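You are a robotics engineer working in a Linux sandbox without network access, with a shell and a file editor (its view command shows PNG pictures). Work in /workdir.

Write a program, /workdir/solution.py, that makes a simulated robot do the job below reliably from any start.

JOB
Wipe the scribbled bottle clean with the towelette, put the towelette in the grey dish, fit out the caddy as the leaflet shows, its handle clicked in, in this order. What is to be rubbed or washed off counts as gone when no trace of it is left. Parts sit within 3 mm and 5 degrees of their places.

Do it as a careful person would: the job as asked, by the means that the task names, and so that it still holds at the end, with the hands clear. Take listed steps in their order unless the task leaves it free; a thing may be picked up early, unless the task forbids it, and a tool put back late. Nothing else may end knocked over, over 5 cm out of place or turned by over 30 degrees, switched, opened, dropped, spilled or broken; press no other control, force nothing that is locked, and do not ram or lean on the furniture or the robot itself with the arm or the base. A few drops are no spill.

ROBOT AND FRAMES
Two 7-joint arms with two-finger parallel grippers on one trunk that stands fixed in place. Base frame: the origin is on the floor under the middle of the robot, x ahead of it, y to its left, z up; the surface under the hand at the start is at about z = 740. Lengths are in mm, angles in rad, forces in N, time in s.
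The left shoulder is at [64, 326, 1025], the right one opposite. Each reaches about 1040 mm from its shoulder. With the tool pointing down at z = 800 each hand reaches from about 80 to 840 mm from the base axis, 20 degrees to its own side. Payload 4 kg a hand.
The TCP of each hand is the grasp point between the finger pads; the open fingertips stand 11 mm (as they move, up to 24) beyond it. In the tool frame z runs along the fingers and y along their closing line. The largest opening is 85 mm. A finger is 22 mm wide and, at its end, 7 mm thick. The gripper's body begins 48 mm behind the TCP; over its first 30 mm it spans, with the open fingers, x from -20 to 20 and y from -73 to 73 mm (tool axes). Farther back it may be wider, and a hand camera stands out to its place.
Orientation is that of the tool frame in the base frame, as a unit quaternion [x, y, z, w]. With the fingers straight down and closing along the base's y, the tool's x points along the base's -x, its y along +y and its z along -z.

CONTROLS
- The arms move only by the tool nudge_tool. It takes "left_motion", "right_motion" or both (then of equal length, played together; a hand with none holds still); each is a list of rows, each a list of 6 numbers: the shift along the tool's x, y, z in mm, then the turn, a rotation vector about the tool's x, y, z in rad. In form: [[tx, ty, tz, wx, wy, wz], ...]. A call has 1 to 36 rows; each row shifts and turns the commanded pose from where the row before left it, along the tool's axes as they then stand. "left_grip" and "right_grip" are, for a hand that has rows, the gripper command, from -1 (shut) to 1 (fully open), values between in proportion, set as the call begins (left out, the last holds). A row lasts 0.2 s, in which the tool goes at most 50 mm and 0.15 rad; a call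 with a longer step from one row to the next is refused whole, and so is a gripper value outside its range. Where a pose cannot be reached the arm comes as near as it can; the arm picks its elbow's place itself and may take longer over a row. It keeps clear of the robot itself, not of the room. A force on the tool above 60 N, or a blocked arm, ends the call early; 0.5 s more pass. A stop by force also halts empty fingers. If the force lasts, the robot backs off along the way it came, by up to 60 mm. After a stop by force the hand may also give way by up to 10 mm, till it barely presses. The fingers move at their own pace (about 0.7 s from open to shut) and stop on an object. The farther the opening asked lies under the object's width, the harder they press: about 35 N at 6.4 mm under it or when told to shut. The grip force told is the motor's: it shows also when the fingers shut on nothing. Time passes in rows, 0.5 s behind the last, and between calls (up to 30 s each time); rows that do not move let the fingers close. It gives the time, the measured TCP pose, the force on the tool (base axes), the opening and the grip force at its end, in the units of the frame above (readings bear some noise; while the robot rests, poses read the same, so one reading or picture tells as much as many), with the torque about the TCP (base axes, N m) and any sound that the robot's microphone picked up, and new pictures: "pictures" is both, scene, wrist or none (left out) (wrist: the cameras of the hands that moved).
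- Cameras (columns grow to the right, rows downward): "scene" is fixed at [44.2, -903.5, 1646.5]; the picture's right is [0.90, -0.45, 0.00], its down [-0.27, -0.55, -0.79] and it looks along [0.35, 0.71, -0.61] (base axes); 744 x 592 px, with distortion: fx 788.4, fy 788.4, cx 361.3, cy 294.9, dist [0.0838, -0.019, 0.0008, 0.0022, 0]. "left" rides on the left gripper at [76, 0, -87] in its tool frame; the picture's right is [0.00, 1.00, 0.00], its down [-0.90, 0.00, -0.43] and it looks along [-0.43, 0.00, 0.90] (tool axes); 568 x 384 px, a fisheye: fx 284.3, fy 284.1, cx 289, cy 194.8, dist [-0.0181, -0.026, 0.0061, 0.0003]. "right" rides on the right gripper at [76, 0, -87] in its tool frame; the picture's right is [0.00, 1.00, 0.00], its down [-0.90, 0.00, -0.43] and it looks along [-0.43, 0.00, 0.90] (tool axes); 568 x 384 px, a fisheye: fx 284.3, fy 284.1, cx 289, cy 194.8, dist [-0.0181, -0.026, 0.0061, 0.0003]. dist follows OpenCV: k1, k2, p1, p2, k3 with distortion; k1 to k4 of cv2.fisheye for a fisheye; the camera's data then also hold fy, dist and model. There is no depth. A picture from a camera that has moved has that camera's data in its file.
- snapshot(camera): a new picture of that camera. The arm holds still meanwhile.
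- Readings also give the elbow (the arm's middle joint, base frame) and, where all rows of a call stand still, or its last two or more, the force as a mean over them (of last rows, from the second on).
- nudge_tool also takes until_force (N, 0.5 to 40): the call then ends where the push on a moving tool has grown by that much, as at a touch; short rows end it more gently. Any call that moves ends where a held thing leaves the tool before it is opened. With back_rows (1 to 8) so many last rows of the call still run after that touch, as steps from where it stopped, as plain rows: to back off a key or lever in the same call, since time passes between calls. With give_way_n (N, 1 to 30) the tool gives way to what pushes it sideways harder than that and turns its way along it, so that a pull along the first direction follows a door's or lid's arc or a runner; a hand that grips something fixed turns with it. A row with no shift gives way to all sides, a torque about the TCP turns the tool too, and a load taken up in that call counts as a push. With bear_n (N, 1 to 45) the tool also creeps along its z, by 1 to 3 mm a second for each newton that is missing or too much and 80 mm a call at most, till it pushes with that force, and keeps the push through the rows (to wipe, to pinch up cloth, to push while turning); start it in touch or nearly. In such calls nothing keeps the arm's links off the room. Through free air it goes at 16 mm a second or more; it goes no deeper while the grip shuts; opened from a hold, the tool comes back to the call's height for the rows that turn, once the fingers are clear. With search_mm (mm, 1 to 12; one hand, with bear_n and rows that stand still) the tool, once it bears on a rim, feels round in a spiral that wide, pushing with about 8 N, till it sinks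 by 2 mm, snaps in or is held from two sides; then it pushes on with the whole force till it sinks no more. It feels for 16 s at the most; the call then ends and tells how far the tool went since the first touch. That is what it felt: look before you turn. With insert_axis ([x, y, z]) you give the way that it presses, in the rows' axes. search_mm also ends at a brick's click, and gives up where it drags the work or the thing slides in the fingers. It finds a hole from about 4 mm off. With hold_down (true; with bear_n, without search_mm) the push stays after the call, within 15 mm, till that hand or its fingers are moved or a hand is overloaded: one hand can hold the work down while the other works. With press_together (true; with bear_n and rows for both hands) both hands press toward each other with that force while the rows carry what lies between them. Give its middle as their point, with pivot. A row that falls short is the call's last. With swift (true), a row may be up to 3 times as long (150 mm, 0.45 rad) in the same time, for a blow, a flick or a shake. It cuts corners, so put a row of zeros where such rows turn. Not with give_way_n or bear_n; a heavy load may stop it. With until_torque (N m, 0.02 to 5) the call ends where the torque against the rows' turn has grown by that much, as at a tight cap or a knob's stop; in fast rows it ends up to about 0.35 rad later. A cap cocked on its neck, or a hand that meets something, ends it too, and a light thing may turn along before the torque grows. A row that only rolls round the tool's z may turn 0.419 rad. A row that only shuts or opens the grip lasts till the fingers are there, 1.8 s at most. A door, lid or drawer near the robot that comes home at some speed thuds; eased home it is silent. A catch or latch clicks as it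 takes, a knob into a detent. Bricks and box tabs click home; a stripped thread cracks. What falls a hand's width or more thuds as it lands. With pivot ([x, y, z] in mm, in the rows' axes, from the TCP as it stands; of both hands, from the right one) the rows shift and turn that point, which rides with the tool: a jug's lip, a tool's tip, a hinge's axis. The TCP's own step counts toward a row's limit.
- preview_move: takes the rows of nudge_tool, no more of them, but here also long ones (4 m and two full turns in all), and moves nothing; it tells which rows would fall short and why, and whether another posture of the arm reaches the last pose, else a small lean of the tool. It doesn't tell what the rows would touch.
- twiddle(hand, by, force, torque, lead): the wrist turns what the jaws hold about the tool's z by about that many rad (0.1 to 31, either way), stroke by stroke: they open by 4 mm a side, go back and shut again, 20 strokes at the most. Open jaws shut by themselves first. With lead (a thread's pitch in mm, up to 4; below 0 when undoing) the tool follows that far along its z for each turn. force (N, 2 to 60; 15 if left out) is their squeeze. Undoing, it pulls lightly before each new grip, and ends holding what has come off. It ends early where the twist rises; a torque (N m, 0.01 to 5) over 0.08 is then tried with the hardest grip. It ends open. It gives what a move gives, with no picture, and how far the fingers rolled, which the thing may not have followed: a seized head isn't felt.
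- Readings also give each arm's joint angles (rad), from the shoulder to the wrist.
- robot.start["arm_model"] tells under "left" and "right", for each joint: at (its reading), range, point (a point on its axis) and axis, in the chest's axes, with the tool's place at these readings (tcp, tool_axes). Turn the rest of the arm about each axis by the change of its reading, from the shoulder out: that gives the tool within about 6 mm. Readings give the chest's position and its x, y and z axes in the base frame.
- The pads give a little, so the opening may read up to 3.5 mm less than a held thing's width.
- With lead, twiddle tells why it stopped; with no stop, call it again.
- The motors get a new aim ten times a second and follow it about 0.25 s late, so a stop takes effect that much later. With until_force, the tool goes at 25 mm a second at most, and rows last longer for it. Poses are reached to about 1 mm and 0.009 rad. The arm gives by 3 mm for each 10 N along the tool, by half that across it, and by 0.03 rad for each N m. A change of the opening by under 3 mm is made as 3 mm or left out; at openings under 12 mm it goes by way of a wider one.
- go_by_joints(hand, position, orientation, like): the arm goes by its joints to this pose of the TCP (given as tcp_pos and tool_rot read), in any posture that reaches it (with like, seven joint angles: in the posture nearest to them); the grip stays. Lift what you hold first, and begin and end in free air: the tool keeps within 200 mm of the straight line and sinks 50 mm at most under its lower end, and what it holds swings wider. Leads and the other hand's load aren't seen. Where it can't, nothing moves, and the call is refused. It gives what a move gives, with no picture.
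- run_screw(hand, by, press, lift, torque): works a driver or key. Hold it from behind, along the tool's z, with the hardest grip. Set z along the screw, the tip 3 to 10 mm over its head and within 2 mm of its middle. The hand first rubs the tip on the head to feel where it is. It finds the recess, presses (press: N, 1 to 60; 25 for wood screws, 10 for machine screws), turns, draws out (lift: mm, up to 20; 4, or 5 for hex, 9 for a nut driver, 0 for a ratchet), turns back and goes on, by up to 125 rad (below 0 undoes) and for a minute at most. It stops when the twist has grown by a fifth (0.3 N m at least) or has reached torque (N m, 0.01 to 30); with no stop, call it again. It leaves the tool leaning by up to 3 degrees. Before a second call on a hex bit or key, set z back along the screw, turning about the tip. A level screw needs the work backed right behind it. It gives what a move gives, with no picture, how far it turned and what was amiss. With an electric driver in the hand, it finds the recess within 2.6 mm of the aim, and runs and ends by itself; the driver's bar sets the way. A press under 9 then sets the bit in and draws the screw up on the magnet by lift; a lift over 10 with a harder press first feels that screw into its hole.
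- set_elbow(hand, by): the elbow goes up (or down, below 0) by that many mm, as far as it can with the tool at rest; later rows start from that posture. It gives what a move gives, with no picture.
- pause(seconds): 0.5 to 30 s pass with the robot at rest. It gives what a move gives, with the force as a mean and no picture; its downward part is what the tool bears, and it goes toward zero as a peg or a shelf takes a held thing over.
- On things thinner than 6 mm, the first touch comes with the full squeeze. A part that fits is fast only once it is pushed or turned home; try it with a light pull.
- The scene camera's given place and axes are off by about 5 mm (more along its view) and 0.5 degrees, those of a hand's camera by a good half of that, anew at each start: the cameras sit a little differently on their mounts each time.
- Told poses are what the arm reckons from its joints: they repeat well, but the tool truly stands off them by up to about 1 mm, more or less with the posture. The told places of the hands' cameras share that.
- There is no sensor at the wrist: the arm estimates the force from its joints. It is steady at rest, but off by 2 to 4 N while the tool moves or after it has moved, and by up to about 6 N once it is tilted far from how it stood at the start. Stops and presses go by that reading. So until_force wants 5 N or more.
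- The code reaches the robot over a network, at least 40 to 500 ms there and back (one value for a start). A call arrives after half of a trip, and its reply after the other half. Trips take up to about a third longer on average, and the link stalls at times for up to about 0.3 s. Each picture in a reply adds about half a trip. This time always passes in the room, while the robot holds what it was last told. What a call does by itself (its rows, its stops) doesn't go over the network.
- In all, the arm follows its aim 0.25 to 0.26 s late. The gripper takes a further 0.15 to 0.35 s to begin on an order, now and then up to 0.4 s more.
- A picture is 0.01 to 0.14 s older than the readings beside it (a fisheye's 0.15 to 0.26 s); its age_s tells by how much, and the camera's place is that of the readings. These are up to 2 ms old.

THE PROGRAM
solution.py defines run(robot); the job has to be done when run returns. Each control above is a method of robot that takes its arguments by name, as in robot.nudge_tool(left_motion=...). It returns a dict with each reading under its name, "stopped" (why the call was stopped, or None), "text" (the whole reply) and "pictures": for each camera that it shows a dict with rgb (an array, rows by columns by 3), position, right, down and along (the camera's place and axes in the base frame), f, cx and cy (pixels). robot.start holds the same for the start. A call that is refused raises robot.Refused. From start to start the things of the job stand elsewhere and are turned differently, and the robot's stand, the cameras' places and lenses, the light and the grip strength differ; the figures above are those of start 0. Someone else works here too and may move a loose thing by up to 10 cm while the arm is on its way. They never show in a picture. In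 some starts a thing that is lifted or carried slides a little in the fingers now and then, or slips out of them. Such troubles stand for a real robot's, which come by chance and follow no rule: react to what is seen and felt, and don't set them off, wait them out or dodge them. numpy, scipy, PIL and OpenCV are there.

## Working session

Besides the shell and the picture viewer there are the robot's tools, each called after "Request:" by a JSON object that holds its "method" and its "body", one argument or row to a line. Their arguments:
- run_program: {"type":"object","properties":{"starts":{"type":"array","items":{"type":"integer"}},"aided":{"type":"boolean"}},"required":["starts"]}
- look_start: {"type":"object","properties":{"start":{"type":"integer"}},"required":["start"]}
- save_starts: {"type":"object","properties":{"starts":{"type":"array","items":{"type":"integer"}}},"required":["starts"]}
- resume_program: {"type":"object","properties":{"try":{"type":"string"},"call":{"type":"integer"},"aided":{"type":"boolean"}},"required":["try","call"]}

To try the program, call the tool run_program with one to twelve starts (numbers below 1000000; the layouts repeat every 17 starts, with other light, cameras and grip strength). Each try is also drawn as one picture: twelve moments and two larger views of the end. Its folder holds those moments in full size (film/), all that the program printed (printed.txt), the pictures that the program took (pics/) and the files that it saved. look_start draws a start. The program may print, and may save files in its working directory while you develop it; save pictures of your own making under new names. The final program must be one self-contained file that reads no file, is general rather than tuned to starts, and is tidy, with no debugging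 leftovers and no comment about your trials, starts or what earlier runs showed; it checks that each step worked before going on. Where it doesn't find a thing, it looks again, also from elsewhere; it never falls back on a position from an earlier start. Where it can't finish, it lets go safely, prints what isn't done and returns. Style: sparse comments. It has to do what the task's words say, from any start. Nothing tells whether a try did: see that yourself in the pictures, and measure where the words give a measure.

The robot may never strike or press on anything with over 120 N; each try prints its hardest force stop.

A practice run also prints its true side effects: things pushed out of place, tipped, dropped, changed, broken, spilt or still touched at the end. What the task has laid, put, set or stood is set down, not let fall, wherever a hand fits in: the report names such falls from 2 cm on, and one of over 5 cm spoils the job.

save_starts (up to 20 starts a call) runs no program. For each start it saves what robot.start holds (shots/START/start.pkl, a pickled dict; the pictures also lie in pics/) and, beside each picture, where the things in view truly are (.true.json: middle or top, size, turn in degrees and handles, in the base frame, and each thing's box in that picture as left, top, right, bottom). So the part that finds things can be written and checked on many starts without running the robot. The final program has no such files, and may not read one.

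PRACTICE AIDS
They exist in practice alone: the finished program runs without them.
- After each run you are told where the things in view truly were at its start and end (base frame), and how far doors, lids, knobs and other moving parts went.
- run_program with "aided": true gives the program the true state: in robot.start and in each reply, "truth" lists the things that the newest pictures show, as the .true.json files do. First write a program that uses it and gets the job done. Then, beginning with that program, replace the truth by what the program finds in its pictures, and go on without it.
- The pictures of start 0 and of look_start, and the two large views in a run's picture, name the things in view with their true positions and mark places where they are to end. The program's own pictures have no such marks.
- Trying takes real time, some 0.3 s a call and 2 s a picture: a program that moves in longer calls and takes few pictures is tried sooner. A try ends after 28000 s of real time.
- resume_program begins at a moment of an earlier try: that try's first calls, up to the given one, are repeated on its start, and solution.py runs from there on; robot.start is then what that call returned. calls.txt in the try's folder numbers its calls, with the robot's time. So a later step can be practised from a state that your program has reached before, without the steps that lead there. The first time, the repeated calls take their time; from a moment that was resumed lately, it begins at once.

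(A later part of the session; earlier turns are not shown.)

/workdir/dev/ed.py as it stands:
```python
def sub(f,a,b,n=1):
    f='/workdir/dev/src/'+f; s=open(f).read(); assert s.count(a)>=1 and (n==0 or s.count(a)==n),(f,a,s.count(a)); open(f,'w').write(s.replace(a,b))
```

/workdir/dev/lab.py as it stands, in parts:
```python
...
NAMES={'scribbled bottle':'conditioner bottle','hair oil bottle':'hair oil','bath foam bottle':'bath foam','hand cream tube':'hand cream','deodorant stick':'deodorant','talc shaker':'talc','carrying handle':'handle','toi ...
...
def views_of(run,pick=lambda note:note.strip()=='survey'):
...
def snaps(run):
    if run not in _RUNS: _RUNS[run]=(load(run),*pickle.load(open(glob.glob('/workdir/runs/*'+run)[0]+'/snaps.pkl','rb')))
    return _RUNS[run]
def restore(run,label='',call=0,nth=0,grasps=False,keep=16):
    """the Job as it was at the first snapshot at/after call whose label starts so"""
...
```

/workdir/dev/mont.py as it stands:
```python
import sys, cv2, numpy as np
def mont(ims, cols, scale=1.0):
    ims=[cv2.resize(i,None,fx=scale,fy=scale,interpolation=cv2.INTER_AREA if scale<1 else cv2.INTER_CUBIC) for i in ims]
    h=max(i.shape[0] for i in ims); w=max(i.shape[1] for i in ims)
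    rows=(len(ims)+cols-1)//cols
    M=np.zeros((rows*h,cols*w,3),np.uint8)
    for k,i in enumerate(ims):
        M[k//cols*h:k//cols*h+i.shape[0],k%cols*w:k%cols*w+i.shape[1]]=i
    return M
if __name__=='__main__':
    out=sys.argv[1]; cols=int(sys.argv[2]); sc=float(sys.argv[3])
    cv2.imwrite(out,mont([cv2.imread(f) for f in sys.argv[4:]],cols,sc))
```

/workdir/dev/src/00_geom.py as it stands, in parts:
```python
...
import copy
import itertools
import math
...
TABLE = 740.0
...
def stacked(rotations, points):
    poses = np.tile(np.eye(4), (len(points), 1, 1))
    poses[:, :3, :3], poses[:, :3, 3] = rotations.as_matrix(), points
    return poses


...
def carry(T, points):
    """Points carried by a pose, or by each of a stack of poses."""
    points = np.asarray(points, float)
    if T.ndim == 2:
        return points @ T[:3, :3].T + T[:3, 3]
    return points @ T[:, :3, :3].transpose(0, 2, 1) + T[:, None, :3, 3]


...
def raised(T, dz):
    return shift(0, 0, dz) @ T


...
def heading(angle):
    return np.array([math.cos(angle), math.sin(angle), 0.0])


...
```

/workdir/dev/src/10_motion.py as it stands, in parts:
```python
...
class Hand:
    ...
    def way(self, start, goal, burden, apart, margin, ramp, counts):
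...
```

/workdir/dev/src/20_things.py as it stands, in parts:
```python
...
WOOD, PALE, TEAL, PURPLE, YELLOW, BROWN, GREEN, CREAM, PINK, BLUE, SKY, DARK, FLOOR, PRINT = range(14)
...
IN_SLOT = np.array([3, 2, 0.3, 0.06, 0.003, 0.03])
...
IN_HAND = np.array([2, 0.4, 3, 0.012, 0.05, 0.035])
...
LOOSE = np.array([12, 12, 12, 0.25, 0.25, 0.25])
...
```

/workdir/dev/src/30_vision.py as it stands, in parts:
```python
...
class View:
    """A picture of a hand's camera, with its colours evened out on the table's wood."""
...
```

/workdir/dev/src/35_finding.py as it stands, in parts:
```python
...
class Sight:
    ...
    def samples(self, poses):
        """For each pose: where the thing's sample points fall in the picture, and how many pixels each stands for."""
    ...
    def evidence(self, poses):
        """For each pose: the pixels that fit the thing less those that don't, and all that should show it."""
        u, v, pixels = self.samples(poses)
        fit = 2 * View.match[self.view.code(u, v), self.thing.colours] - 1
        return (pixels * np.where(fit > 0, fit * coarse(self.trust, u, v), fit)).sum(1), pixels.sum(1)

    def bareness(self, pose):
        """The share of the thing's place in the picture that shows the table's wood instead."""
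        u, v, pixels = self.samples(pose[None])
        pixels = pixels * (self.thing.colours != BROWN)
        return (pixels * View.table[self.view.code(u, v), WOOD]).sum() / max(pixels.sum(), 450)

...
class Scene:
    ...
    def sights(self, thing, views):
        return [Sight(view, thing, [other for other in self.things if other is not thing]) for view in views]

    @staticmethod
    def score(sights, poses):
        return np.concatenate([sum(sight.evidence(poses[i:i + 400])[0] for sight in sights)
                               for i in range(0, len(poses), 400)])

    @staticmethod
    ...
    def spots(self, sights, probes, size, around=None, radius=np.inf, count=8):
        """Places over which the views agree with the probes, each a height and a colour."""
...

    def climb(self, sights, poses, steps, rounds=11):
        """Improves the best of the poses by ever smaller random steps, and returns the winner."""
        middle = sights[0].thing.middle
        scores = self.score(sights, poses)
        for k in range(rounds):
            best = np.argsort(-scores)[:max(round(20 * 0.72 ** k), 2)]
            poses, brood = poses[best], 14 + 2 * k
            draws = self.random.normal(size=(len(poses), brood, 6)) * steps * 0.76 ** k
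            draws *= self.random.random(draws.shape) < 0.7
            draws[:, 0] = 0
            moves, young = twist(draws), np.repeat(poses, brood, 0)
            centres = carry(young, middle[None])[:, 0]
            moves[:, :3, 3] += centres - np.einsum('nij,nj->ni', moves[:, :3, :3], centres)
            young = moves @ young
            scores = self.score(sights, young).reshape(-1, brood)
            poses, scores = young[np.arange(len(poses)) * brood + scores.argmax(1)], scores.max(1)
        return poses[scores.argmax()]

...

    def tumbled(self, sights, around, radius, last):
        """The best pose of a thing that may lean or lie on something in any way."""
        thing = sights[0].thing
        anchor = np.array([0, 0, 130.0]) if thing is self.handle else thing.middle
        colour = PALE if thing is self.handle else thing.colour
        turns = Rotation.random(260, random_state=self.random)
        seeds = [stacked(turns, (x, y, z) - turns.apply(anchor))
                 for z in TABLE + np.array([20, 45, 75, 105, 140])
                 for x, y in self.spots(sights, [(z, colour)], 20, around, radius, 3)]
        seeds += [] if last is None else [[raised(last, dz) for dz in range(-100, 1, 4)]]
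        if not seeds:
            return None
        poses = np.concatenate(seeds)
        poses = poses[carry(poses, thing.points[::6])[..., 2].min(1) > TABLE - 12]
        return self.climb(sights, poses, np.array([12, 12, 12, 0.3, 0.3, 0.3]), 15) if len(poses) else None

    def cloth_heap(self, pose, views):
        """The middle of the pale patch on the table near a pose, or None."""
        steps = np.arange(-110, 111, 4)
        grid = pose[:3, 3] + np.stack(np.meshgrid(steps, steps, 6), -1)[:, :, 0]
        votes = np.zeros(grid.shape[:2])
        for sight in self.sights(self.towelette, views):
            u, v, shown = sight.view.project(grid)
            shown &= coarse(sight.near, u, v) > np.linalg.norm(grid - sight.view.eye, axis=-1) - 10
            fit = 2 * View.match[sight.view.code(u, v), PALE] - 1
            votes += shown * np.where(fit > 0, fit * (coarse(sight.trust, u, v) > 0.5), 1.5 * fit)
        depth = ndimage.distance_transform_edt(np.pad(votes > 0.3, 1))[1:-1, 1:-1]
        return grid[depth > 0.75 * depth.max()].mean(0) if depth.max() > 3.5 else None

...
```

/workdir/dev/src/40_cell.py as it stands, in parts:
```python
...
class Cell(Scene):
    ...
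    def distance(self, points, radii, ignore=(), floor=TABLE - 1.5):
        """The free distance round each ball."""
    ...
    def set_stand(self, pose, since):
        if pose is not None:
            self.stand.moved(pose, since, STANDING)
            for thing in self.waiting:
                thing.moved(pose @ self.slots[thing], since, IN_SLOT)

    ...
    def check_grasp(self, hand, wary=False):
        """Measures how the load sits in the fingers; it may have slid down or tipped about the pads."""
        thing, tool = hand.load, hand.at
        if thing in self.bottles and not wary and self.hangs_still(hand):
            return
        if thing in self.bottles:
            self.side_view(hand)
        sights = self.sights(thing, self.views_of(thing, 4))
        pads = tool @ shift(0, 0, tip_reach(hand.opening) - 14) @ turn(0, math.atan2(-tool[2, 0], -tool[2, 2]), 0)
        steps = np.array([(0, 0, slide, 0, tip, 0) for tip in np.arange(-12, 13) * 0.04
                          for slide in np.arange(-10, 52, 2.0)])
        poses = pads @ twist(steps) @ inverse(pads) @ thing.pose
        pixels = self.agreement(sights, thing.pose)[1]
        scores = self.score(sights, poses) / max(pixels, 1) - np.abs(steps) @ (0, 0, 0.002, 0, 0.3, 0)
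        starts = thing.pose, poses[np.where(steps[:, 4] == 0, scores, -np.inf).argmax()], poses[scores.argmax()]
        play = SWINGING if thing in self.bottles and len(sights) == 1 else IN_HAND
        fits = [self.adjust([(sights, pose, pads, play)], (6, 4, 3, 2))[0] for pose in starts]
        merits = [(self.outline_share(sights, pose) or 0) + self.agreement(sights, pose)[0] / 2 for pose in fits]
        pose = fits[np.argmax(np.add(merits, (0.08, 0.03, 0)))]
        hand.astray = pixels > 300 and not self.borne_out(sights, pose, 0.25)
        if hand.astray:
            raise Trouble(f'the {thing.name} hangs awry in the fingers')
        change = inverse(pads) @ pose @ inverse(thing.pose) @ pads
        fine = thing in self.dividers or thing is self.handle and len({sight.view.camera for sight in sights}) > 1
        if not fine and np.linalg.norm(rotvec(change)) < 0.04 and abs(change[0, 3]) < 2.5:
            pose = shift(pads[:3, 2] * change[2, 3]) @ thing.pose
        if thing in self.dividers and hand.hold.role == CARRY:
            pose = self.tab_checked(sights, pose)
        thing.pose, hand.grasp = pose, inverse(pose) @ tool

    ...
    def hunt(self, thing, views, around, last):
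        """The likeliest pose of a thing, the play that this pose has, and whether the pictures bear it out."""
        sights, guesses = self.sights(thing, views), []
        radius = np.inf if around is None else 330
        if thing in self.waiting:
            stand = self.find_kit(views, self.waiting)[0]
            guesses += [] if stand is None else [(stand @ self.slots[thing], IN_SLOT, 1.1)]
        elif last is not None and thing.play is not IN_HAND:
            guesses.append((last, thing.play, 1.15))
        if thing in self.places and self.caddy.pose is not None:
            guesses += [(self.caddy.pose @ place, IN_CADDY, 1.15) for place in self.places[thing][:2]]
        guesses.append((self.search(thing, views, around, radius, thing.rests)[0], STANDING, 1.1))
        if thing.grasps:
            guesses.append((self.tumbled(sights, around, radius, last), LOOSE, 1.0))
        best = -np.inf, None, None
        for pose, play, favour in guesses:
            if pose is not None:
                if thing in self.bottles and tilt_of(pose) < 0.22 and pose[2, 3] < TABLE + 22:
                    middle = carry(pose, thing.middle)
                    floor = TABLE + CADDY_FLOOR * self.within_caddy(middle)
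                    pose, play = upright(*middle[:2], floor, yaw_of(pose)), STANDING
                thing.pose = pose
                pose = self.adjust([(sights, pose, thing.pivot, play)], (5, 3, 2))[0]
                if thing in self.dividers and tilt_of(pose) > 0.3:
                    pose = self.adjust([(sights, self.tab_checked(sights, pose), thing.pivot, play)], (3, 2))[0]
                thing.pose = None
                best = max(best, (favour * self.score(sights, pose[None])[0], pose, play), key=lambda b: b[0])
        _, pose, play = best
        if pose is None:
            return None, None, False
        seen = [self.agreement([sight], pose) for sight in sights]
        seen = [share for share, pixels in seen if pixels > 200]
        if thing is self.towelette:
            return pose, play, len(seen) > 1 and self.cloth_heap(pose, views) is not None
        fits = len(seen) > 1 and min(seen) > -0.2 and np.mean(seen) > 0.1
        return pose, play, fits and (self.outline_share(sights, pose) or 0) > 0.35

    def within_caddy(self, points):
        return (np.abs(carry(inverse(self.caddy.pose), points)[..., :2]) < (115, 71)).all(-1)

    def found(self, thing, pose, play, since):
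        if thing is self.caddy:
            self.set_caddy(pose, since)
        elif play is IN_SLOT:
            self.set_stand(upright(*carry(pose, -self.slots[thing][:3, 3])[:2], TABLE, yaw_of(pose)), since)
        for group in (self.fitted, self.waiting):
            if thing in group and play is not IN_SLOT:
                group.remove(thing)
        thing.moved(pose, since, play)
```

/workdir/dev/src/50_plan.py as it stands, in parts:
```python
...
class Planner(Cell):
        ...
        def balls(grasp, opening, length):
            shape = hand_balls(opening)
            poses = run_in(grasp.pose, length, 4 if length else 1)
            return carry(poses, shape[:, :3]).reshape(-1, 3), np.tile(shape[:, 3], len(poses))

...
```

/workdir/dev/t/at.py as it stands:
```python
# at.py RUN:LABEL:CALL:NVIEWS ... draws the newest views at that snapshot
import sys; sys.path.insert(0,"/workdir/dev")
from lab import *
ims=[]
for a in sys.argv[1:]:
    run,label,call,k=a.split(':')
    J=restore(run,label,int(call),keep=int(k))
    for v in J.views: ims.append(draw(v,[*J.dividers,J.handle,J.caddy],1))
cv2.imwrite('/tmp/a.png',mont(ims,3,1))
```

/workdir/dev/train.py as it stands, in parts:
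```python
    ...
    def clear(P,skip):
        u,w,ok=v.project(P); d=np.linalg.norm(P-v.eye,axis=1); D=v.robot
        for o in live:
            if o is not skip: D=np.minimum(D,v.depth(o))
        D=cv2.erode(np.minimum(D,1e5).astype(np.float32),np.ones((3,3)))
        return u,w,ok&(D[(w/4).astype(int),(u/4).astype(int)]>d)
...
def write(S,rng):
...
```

View /tmp/a.png

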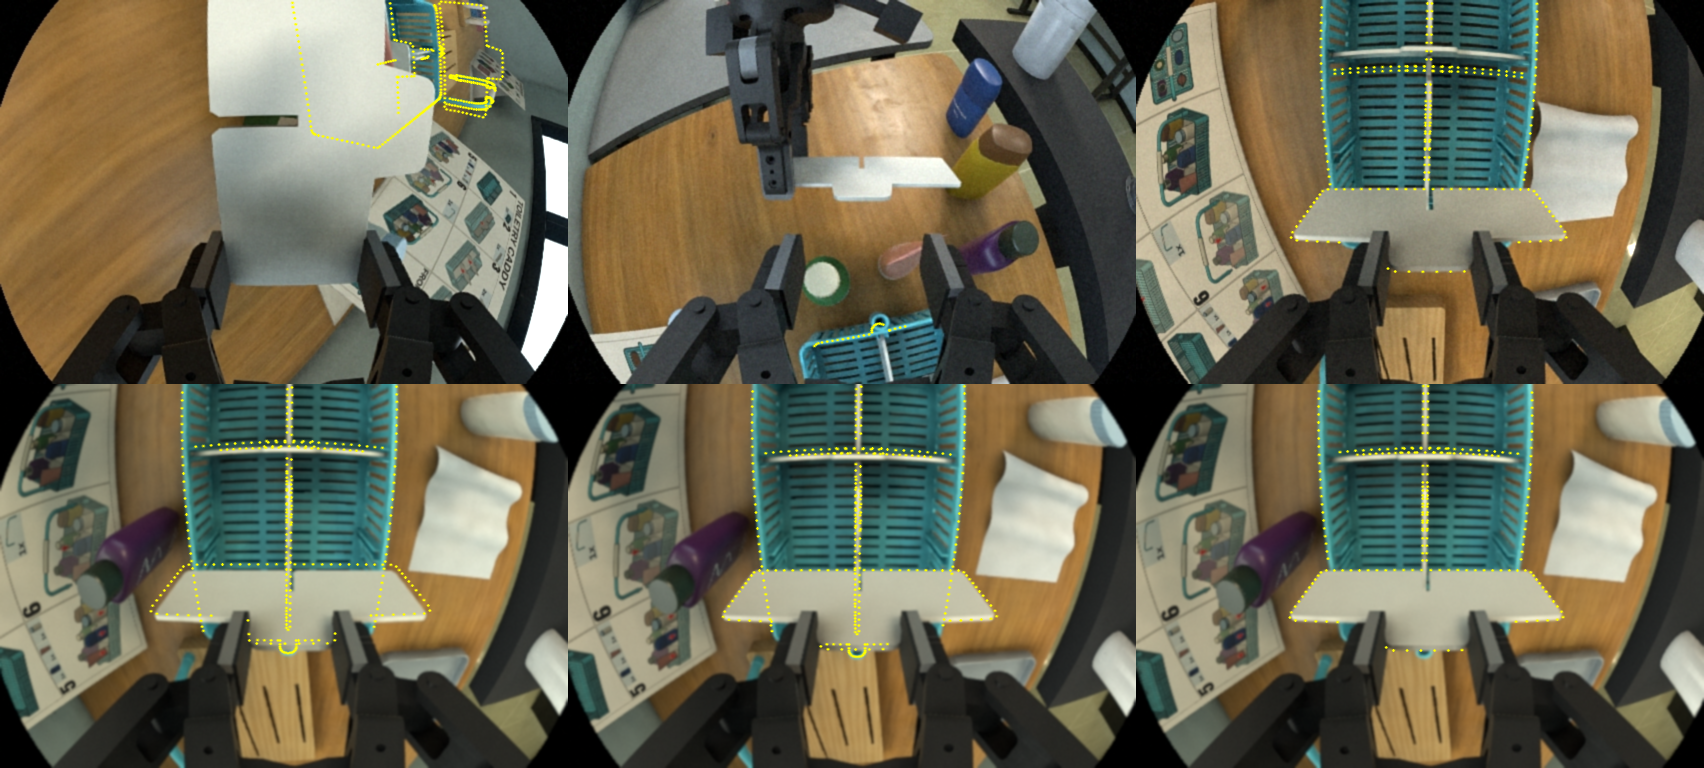

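```bash
cd /workdir/dev; sed -n '/TEST DROP handle/,$p' ../runs/022_start107/out.txt | cut -c1-100; sed -n '/TEST DROP handle/,$p' ../runs/022_start127/out.txt | cut -c1-100 | head -14; python3 t/at.py 022_start107:let_go:0:3 022_start132:plan:60:2 022_start129:plan:200:2 022_start125:plan:150:2
```

```text
Trying again: TEST DROP handle at [697. 294. 970.]
[136] recover 
 [136] doubt handle ->
[136] locate handle
 [140] hunt handle -> [443 392 948] False
 [142] hunt handle -> [377 75 850] False
 [144] hunt handle -> [397 37 755] False
 [162] hunt handle -> [473 12 725] False
 [164] hunt handle -> [458 29 745] False
 [166] hunt handle -> [457 50 707] False
 [169] hunt handle -> [488 19 752] False
 [171] hunt handle -> [397 26 704] False
Not done: fitting out the caddy (the handle cannot be found).
[171] let_go 
 [171] recover 
Trying again: TEST DROP handle at [779. 392. 978.]
[164] recover 
 [164] doubt handle ->
[165] locate handle
 [169] hunt handle -> [471 609 755] False
 [171] hunt handle -> [628 89 858] False
 [173] hunt handle -> [505 414 788] False
 [191] hunt handle -> [869 113 746] False
 [193] hunt handle -> [540 92 711] False
 [195] hunt handle -> [528 108 678] False
 [198] hunt handle -> [1004 91 791] False
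 [200] hunt handle -> [1028 80 807] False
Not done: fitting out the caddy (the handle cannot be found).
[200] let_go 
```

View /tmp/a.png

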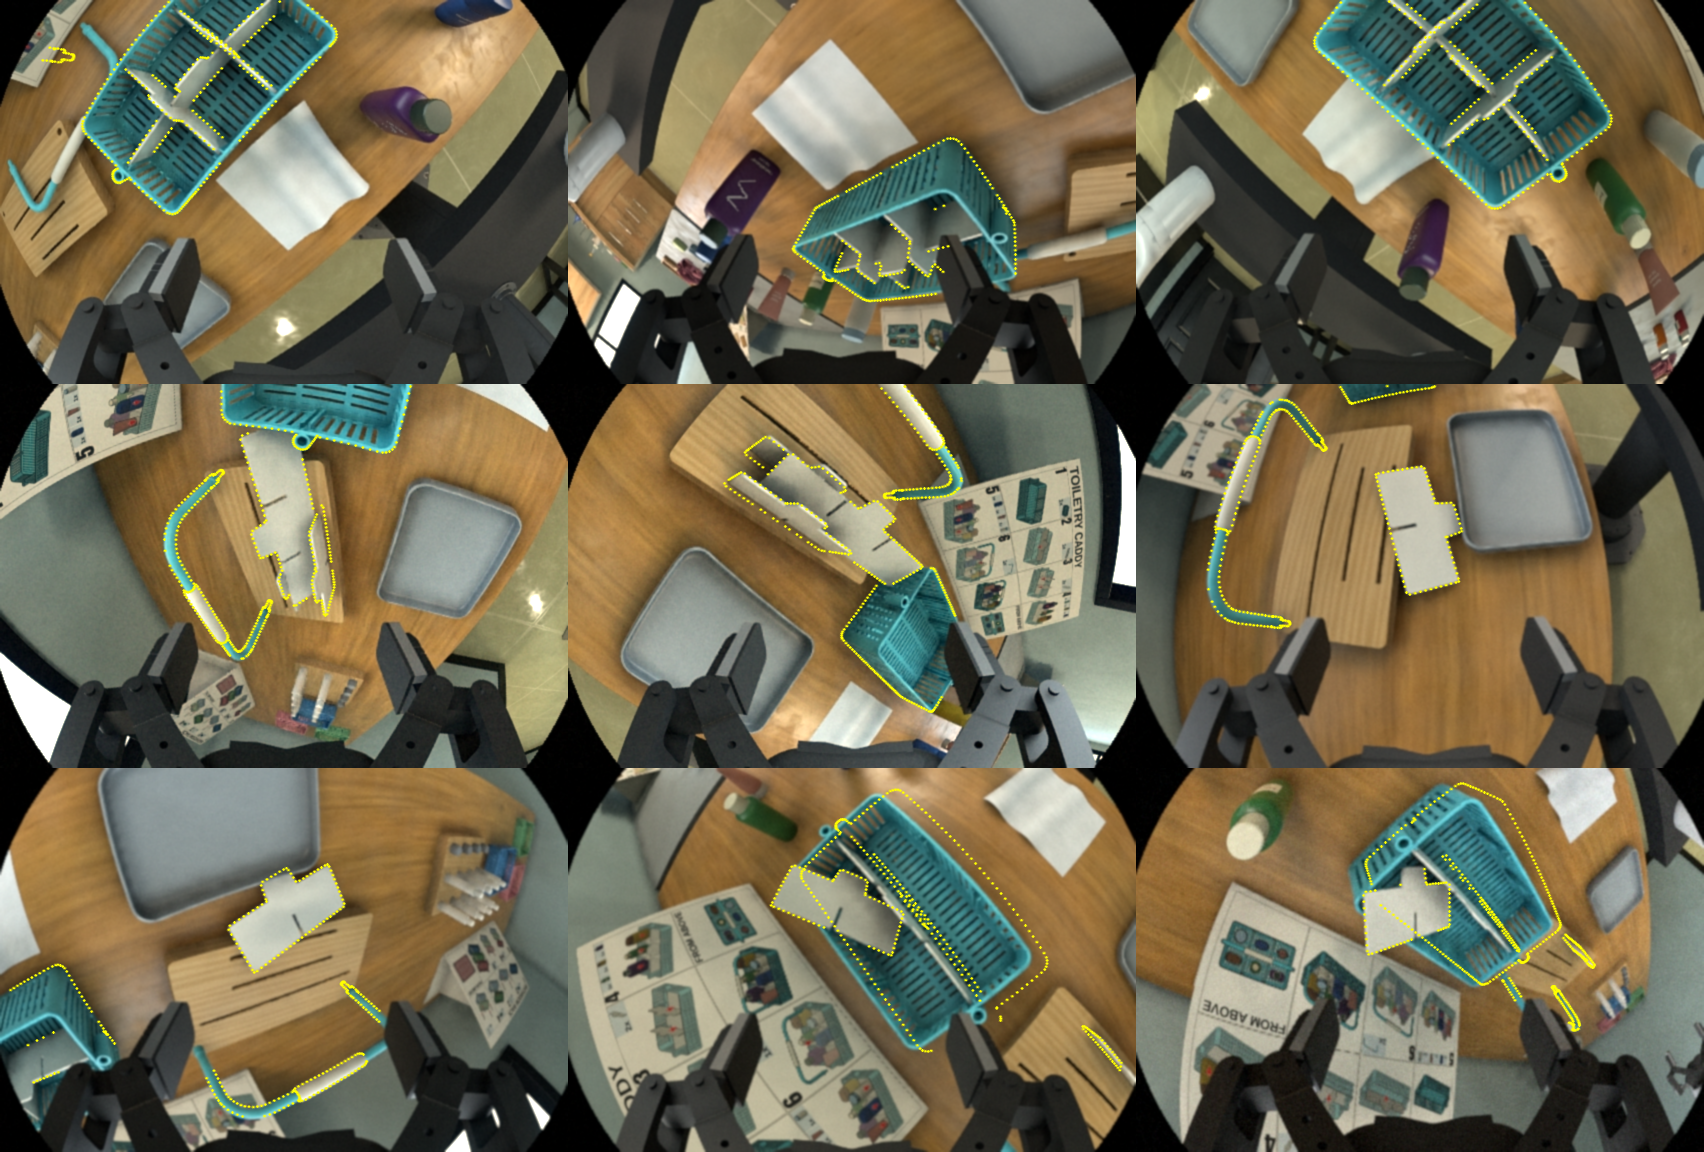

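```bash
cd /workdir/dev; cat devlog.py | head -70
```

```text
# ---- development tracing (never in the final file)
_DEPTH = [0]
def _truth(job):
    out = getattr(job, '_truth', {}); job._truth = out; k = 0
    names = {'scribbled bottle':'conditioner bottle','hair oil bottle':'hair oil','bath foam bottle':'bath foam','hand cream tube':'hand cream','deodorant stick':'deodorant','talc shaker':'talc','carrying handle':'handle','toiletry caddy':'caddy','grey dish':'dish','divider stand':'stand'}
    seen = {}
    for t in job.reply.get('truth', []):
        if 'centre' in t: seen.setdefault(names.get(t['name'], t['name']), []).append(t)
    return seen
def _err(job, thing):
    if thing.pose is None: return 'none'
    c = thing.centre; s = f'{c.round()} y{math.degrees(yaw_of(thing.pose)):.0f} t{math.degrees(tilt_of(thing.pose)):.0f}'
    ts = _truth(job).get('short divider' if 'short' in thing.name else thing.name)
    if ts:
        t = min(ts, key=lambda t: np.linalg.norm(c-t['centre']))
        s += f" ERR {(c-t['centre']).round(1)} {wrap(math.degrees(yaw_of(thing.pose))-t.get('yaw',0), 360 if 'oil' in thing.name else 180):.1f} t{t.get('tilt')}"
    return s
def _short(a):
    if isinstance(a, Thing): return a.name
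    if isinstance(a, Hand): return a.side
    if isinstance(a, Grasp): return f'<{a.role} c{a.cost:.1f} w{a.width:.0f}>'
    if isinstance(a, np.ndarray): return f'{a[:3,3].round()}' if a.shape == (4, 4) else 'arr'
    if isinstance(a, (tuple, list)): return '(' + ' '.join(_short(x) for x in a[:5]) + ')' if len(a) < 6 else 'list'
    if isinstance(a, View): return f'view{a.number}'
    if isinstance(a, float): return f'{a:.2f}'
    return str(a)[:20]
def _p(*a): print(' '.join(' '.join(map(str, a)).split()).replace('[ ', '[').replace('. ', ' ').replace('.]', ']').join((' '*(len(a[0])-len(a[0].lstrip())), '')))
def _trace(name, after=None, enter=True):
    f = getattr(Job, name); static = isinstance(next(c.__dict__[name] for c in Job.__mro__ if name in c.__dict__), staticmethod)
    def g(job, *a, **k):
        head = f"{' '*_DEPTH[0]}[{len(job.robot.log)}] {name} {' '.join(_short(x) for x in a if isinstance(x, (Thing, Hand, Grasp)))}"
        if enter: print(head)
        _snap(job, name+' '+' '.join(x.name for x in a if isinstance(x, Thing)))
        _DEPTH[0] += 1; note = job.robot.note; job.robot.note = name+' '+' '.join(x.name for x in a if isinstance(x, Thing))
        try:
            r = f(*a, **k) if static else f(job, *a, **k)
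        except Exception as e:
            if not enter: print(head, 'RAISED', e)
            raise
        finally:
            _DEPTH[0] -= 1; job.robot.note = note
        if after or not enter: (print if name == 'survey' else _p)(head if not enter else '  '*_DEPTH[0]+'=', '->', after(job, r, *a) if after else _short(r))
        return r
    setattr(Job, name, g)
for _n in ('take', 'set_down', 'pass_on', 'seat', 'seat_handle', 'press_handle', 'recover', 'unload', 'take_towelette', 'drop_towelette', 'rub', 'let_go'): _trace(_n)
_trace('marked', lambda j, r, *a: r and (len(r[0]), len(r[1])), False); _trace('dislodge')
for _n in ('plan', 'lower', 'towelette_in_dish', 'inspect', 'review'): _trace(_n, enter=False)
_trace('survey', lambda j, r: '\n    '+'\n    '.join(t.name+' '+_err(j, t) for t in j.things))
_trace('track', lambda j, r, t, *a: _err(j, t)+(' misfit %.1f %.1f' % (j.misfit(t)[0], math.degrees(j.misfit(t)[1])) if t in j.places and j.over_caddy(t) else ''), False)
_trace('side_view'); _trace('check_grasp', lambda j, r, h, *a: _err(j, h.load)+f' slid {(inverse(h.grasp) @ h.hold.pose)[:3,3].round(1)} {np.degrees(rotvec(inverse(h.grasp) @ h.hold.pose)).round(1)}', False)
_trace('locate', lambda j, r, t: _err(j, t)+(' LOOSE' if t.play is LOOSE else ''))
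_trace('hunt', lambda j, r, *a: f'{_short(r[0])} {r[2]}', False)
_trace('read_label', lambda j, r, t: _err(j, t))
_trace('find_scribble', lambda j, r: _err(j, j.scribbled))
_trace('doubt', lambda j, r, *a: '', False)
for _n in ('close_on', 'close_gently'): _trace(_n, lambda j, r, h, g: f'{h.opening} {h.reading("finger_force")} {h.force}', False)
def _snap(job, label):
    name = lambda t: t and t.name
    plays = {id(v): k for k, v in globals().items() if k in ('STANDING', 'IN_SLOT', 'IN_CADDY', 'IN_HAND', 'LOOSE')}
    job.robot.snaps.append((len(job.robot.log), label, dict(
        things={t.name: (t.pose, t.since, plays.get(id(t.play)), t.doubted, t.front_known) for t in job.things},
        hands={h.side: (h.aim, name(h.load), h.grasp, h.hold and dict(h.hold.__dict__), h.pinch, h.busy) for h in job.hands},
        cams={s: (c.correction, c.gain) for s, c in job.cameras.items()}, views=[v.number for v in job.views], count=job.count,
        waiting=[t.name for t in job.waiting], fitted=[t.name for t in job.fitted], walls=list(job.walls), table=job.table_sides,
        places={t.name: p for t, p in job.places.items()})))
_add_view = Job.add_view
def _av(job, camera, picture, tcp, balls):
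    v = _add_view(job, camera, picture, tcp, balls)
```

```bash
cd /workdir/dev; cat > t/hunts.py <<'E'
# hunts.py PART PREFIX... : the first hunt of every locate, against the truth
import sys, re; sys.path.insert(0,"/workdir/dev")
from lab import *
import lab
part=int(sys.argv[1]); runs=[os.path.basename(os.path.dirname(p)) for pre in sys.argv[2:] for p in sorted(glob.glob(f'/workdir/runs/{pre}*/snaps.pkl'))][part::2]
INV={v:k for k,v in NAMES.items()}
for run in runs:
    log,sn,shots=snaps(run); done=[]
    for k,(n,lab_,S) in enumerate(sn):
        if not lab_.startswith('locate') or n<21: continue
        name=lab_[7:]
        if name in('towelette','caddy','dish'): continue
        h=next((s for s in sn[k:] if s[1]=='hunt '+name),None)
        if h is None: continue
        tn='short divider' if 'short' in name else INV.get(name,name)
        ts=[t for e in log[n:h[0]] for t in e[2].get('truth',[]) if t['name']==tn and 'centre' in t]
        if not ts: continue
        cs=np.array([t['centre'] for t in ts]); key=(name,tuple((cs.mean(0)/25).round()))
        if key in done: continue
        done.append(key)
        J=restore(run,'hunt '+name,h[0],keep=3); t=[t for t in J.things if t.name==name][0]; last=S['things'][name][0]; t.pose=None
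        t0=time.time(); vs=J.views_of(t,3); pose,play,sure=J.hunt(t,vs,carry(last,t.middle),last)
        e=999 if pose is None else np.linalg.norm(cs-carry(pose,t.middle),axis=1).min()
        print(run,h[0],name[:11].replace(' ','_'),'ok' if e<4 else 'BAD',sure,round(e),round(time.time()-t0,1),flush=True)
    lab._RUNS.clear()
E
cat > t/hunts.sh <<'E'
cd /workdir/dev
for p in 0 1; do OMP_NUM_THREADS=1 OPENBLAS_NUM_THREADS=1 python3 t/hunts.py $p "$@" > /tmp/h$p.txt 2>&1 & done; wait
cat /tmp/h0.txt /tmp/h1.txt | awk '{c[$4" "$5]++; t+=$7} END {for (k in c) print k, c[k]; print t/NR}'; cat /tmp/h0.txt /tmp/h1.txt | grep -v "ok True" | sed 's/_start/_/' | tr '\n' '|'
E
time sh t/hunts.sh 019 020 022
```

```text
BAD True 6
BAD False 14
ok True 81
0.286139
020_124 273 handle BAD False 53 0.3|020_128 35 long_divide BAD False 238 0.3|020_134 34 long_divide BAD True 20 0.3|022_107 34 long_divide BAD True 20 0.3|022_107 140 handle BAD False 252 0.3|022_129 67 first_short BAD True 125 0.3|022_129 99 first_short BAD False 178 0.3|022_129 171 second_shor BAD True 20 0.3|022_136 77 first_short BAD False 148 0.3|022_138 147 handle BAD False 212 0.3|019_121 101 bath_foam BAD False 304 0.3|020_129 34 long_divide BAD True 4 0.3|020_129 106 conditioner BAD True 5 0.3|020_131 34 long_divide BAD False 232 0.3|020_131 344 handle BAD False 317 0.3|020_135 335 handle BAD False 155 0.3|022_127 169 handle BAD False 497 0.3|022_133 204 handle BAD False 44 0.3|022_137 196 handle BAD False 442 0.3|022_139 229 handle BAD False 263 0.3|
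real	0m25.546s
user	0m41.781s
sys	0m1.435s
```

```bash
cd /workdir/dev; python3 - <<'E'
from ed import sub
sub('35_finding.py','''    def bareness(self, pose):''','''    @functools.cached_property
    def haze(self):
        """For each of the thing's colours: how near every fourth pixel is to a trusted one of that colour."""
        haze = np.zeros((*self.trust.shape, PRINT + 1), np.float32)
        for colour in np.unique(self.thing.colours):
            fit = cv2.resize(View.match[self.view.codes, colour], self.trust.shape[::-1], interpolation=cv2.INTER_AREA)
            haze[..., colour] = np.exp(-ndimage.distance_transform_edt(fit * self.trust < 0.45) / 4)
        return haze

    def rough_evidence(self, poses):
        """Like the evidence, but it grows already as a thin thing comes near its place."""
        u, v, pixels = self.samples(poses)
        return (pixels * (self.haze[(v / 4).astype(int), (u / 4).astype(int), self.thing.colours] - 0.45)).sum(1)

    def bareness(self, pose):''')
sub('35_finding.py','''    def score(sights, poses):
        return np.concatenate([sum(sight.evidence(poses[i:i + 400])[0] for sight in sights)
                               for i in range(0, len(poses), 400)])
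''','''    def score(sights, poses, rough=False):
        return np.concatenate([sum(sight.rough_evidence(some) if rough else sight.evidence(some)[0] for sight in sights)
                               for some in np.array_split(poses, 1 + len(poses) // 400)])
''')
sub('35_finding.py','''    def climb(self, sights, poses, steps, rounds=11):''','''    def climb(self, sights, poses, steps, rounds=11, rough=False):''')
sub('35_finding.py','''        scores = self.score(sights, poses)
        for k in range(rounds):''','''        scores = self.score(sights, poses, rough)
        for k in range(rounds):''')
sub('35_finding.py','''self.score(sights, young).reshape''','''self.score(sights, young, rough).reshape''')
s=open('src/35_finding.py').read()
a=s.index("    def tumbled(self"); b=s.index("    def cloth_heap")
s=s[:a]+'''    def tumbled(self, sights, around, radius, last):
        """Likely poses of a thing that may lean or lie on something in any way."""
        thing = sights[0].thing
        anchor = np.array([0, 0, 130.0]) if thing is self.handle else thing.middle
        colour = PALE if thing is self.handle else thing.colour
        turns = Rotation.random(260, random_state=self.random)
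        seeds = [stacked(turns, (x, y, z) - turns.apply(anchor))
                 for z in TABLE + np.array([10, 30, 50, 75, 105, 140])
                 for x, y in self.spots(sights, [(z, colour)], 20, around, radius, 4)]
        seeds += [] if last is None else [[raised(last, dz) for dz in range(-100, 1, 4)]]
        poses = np.concatenate([*seeds, np.zeros((0, 4, 4))])
        poses = poses[carry(poses, thing.points[::6])[..., 2].min(1) > TABLE - 25]
        if not len(poses):
            return []
        steps = np.array([12, 12, 12, 0.3, 0.3, 0.3])
        found = [self.climb(sights, poses, steps, 15)]
        for _ in range(3):
            if len(poses):
                rough = self.climb(sights, poses, 1.5 * steps, 10, True)
                found.append(self.climb(sights, rough[None], steps / 2.5, 12))
                poses = poses[np.linalg.norm(carry(poses, anchor[None])[:, 0] - carry(rough, anchor), axis=1) > 45]
        return found

'''+s[b:]
open('src/35_finding.py','w').write(s)

sub('40_cell.py','''        elif last is not None and thing.play is not IN_HAND:
            guesses.append((last, thing.play, 1.15))
''','''        elif last is not None and thing.play is not IN_HAND:
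            guesses.append((last, thing.play, 1.15))
        if thing in self.slots and thing not in self.waiting:
            guesses.append((self.stand.pose @ self.slots[thing], IN_SLOT, 1.15))
''')
sub('40_cell.py','''            guesses.append((self.tumbled(sights, around, radius, last), LOOSE, 1.0))
''','''            guesses += [(pose, LOOSE, 1.0) for pose in self.tumbled(sights, around, radius, last)]
''')
sub('40_cell.py','''                best = max(best, (favour * self.score''','''                favour *= 1 if play is not LOOSE or self.supported(thing, pose) else 0.3
                best = max(best, (favour * self.score''')
sub('40_cell.py','''        fits = len(seen) > 1 and min(seen) > -0.2 and np.mean(seen) > 0.1
''','''        fits = len(seen) > 1 and min(seen) > -0.2 and np.mean(seen) > 0.1
        fits = fits and (play is not LOOSE or len(views) > 4 or self.supported(thing, pose))
''')
sub('40_cell.py','''    def within_caddy(self''','''    def supported(self, thing, pose):
        """Whether what a thing touches in this pose could hold it up."""
        points = carry(pose, thing.balls[:, :3])
        contacts = points[self.distance(points, thing.balls[:, 3], (thing,)) < 9] - points.mean(0)
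        ways = np.array([heading(k * math.pi / 4) for k in range(8)])
        return len(contacts) > 0 and (contacts @ ways.T).max(0).min() > -20

    def within_caddy(self''')
sub('40_cell.py','''        elif play is IN_SLOT:
''','''        elif play is IN_SLOT:
            self.waiting += [] if thing in self.waiting else [thing]
''')
sub('40_cell.py','''            if thing in group and play is not IN_SLOT:
''','''            if thing in group and (play is not IN_SLOT or group is self.fitted):
''')
sub('40_cell.py','''                if pose is not None:
                    target = carry(pose, thing.middle)
''','''                if pose is not None and (attempt % 2 or last is None):
                    target = carry(pose, thing.middle)
                elif last is not None:
                    target = carry(last, thing.middle) + 70 * heading(2.0 * attempt)
''')
E
head -24 src/00_geom.py; sed -i 's/^import itertools/import functools\nimport itertools/' src/00_geom.py; time sh t/hunts.sh 019 020 022
```

```text
"""Wipes the scribbled bottle, puts the towelette away and fits out the toiletry caddy."""
import contextlib
import copy
import itertools
import math

import cv2
import numpy as np
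from scipy import ndimage
from scipy.sparse.csgraph import dijkstra
from scipy.spatial import ConvexHull, KDTree
from scipy.spatial.transform import Rotation

TABLE = 740.0
UP = np.array([0.0, 0.0, 1.0])
DOWN = np.diag([-1.0, 1.0, -1.0, 1.0])


class Trouble(Exception):
    """A step did not work; it may be tried again."""


class NoWay(Trouble):
    """There is no free way for an arm."""
BAD True 5
BAD False 4
ok True 92
0.728713
020_134 34 long_divide BAD True 20 0.7|022_107 34 long_divide BAD True 8 0.7|022_129 67 first_short BAD True 125 0.8|022_129 99 first_short BAD False 178 0.8|022_129 171 second_shor BAD True 20 0.7|019_121 101 bath_foam BAD False 48 0.7|022_127 35 long_divide BAD True 19 0.7|022_133 204 handle BAD False 52 0.7|022_137 196 handle BAD False 13 0.7|
real	0m51.894s
user	1m25.866s
sys	0m1.133s
```

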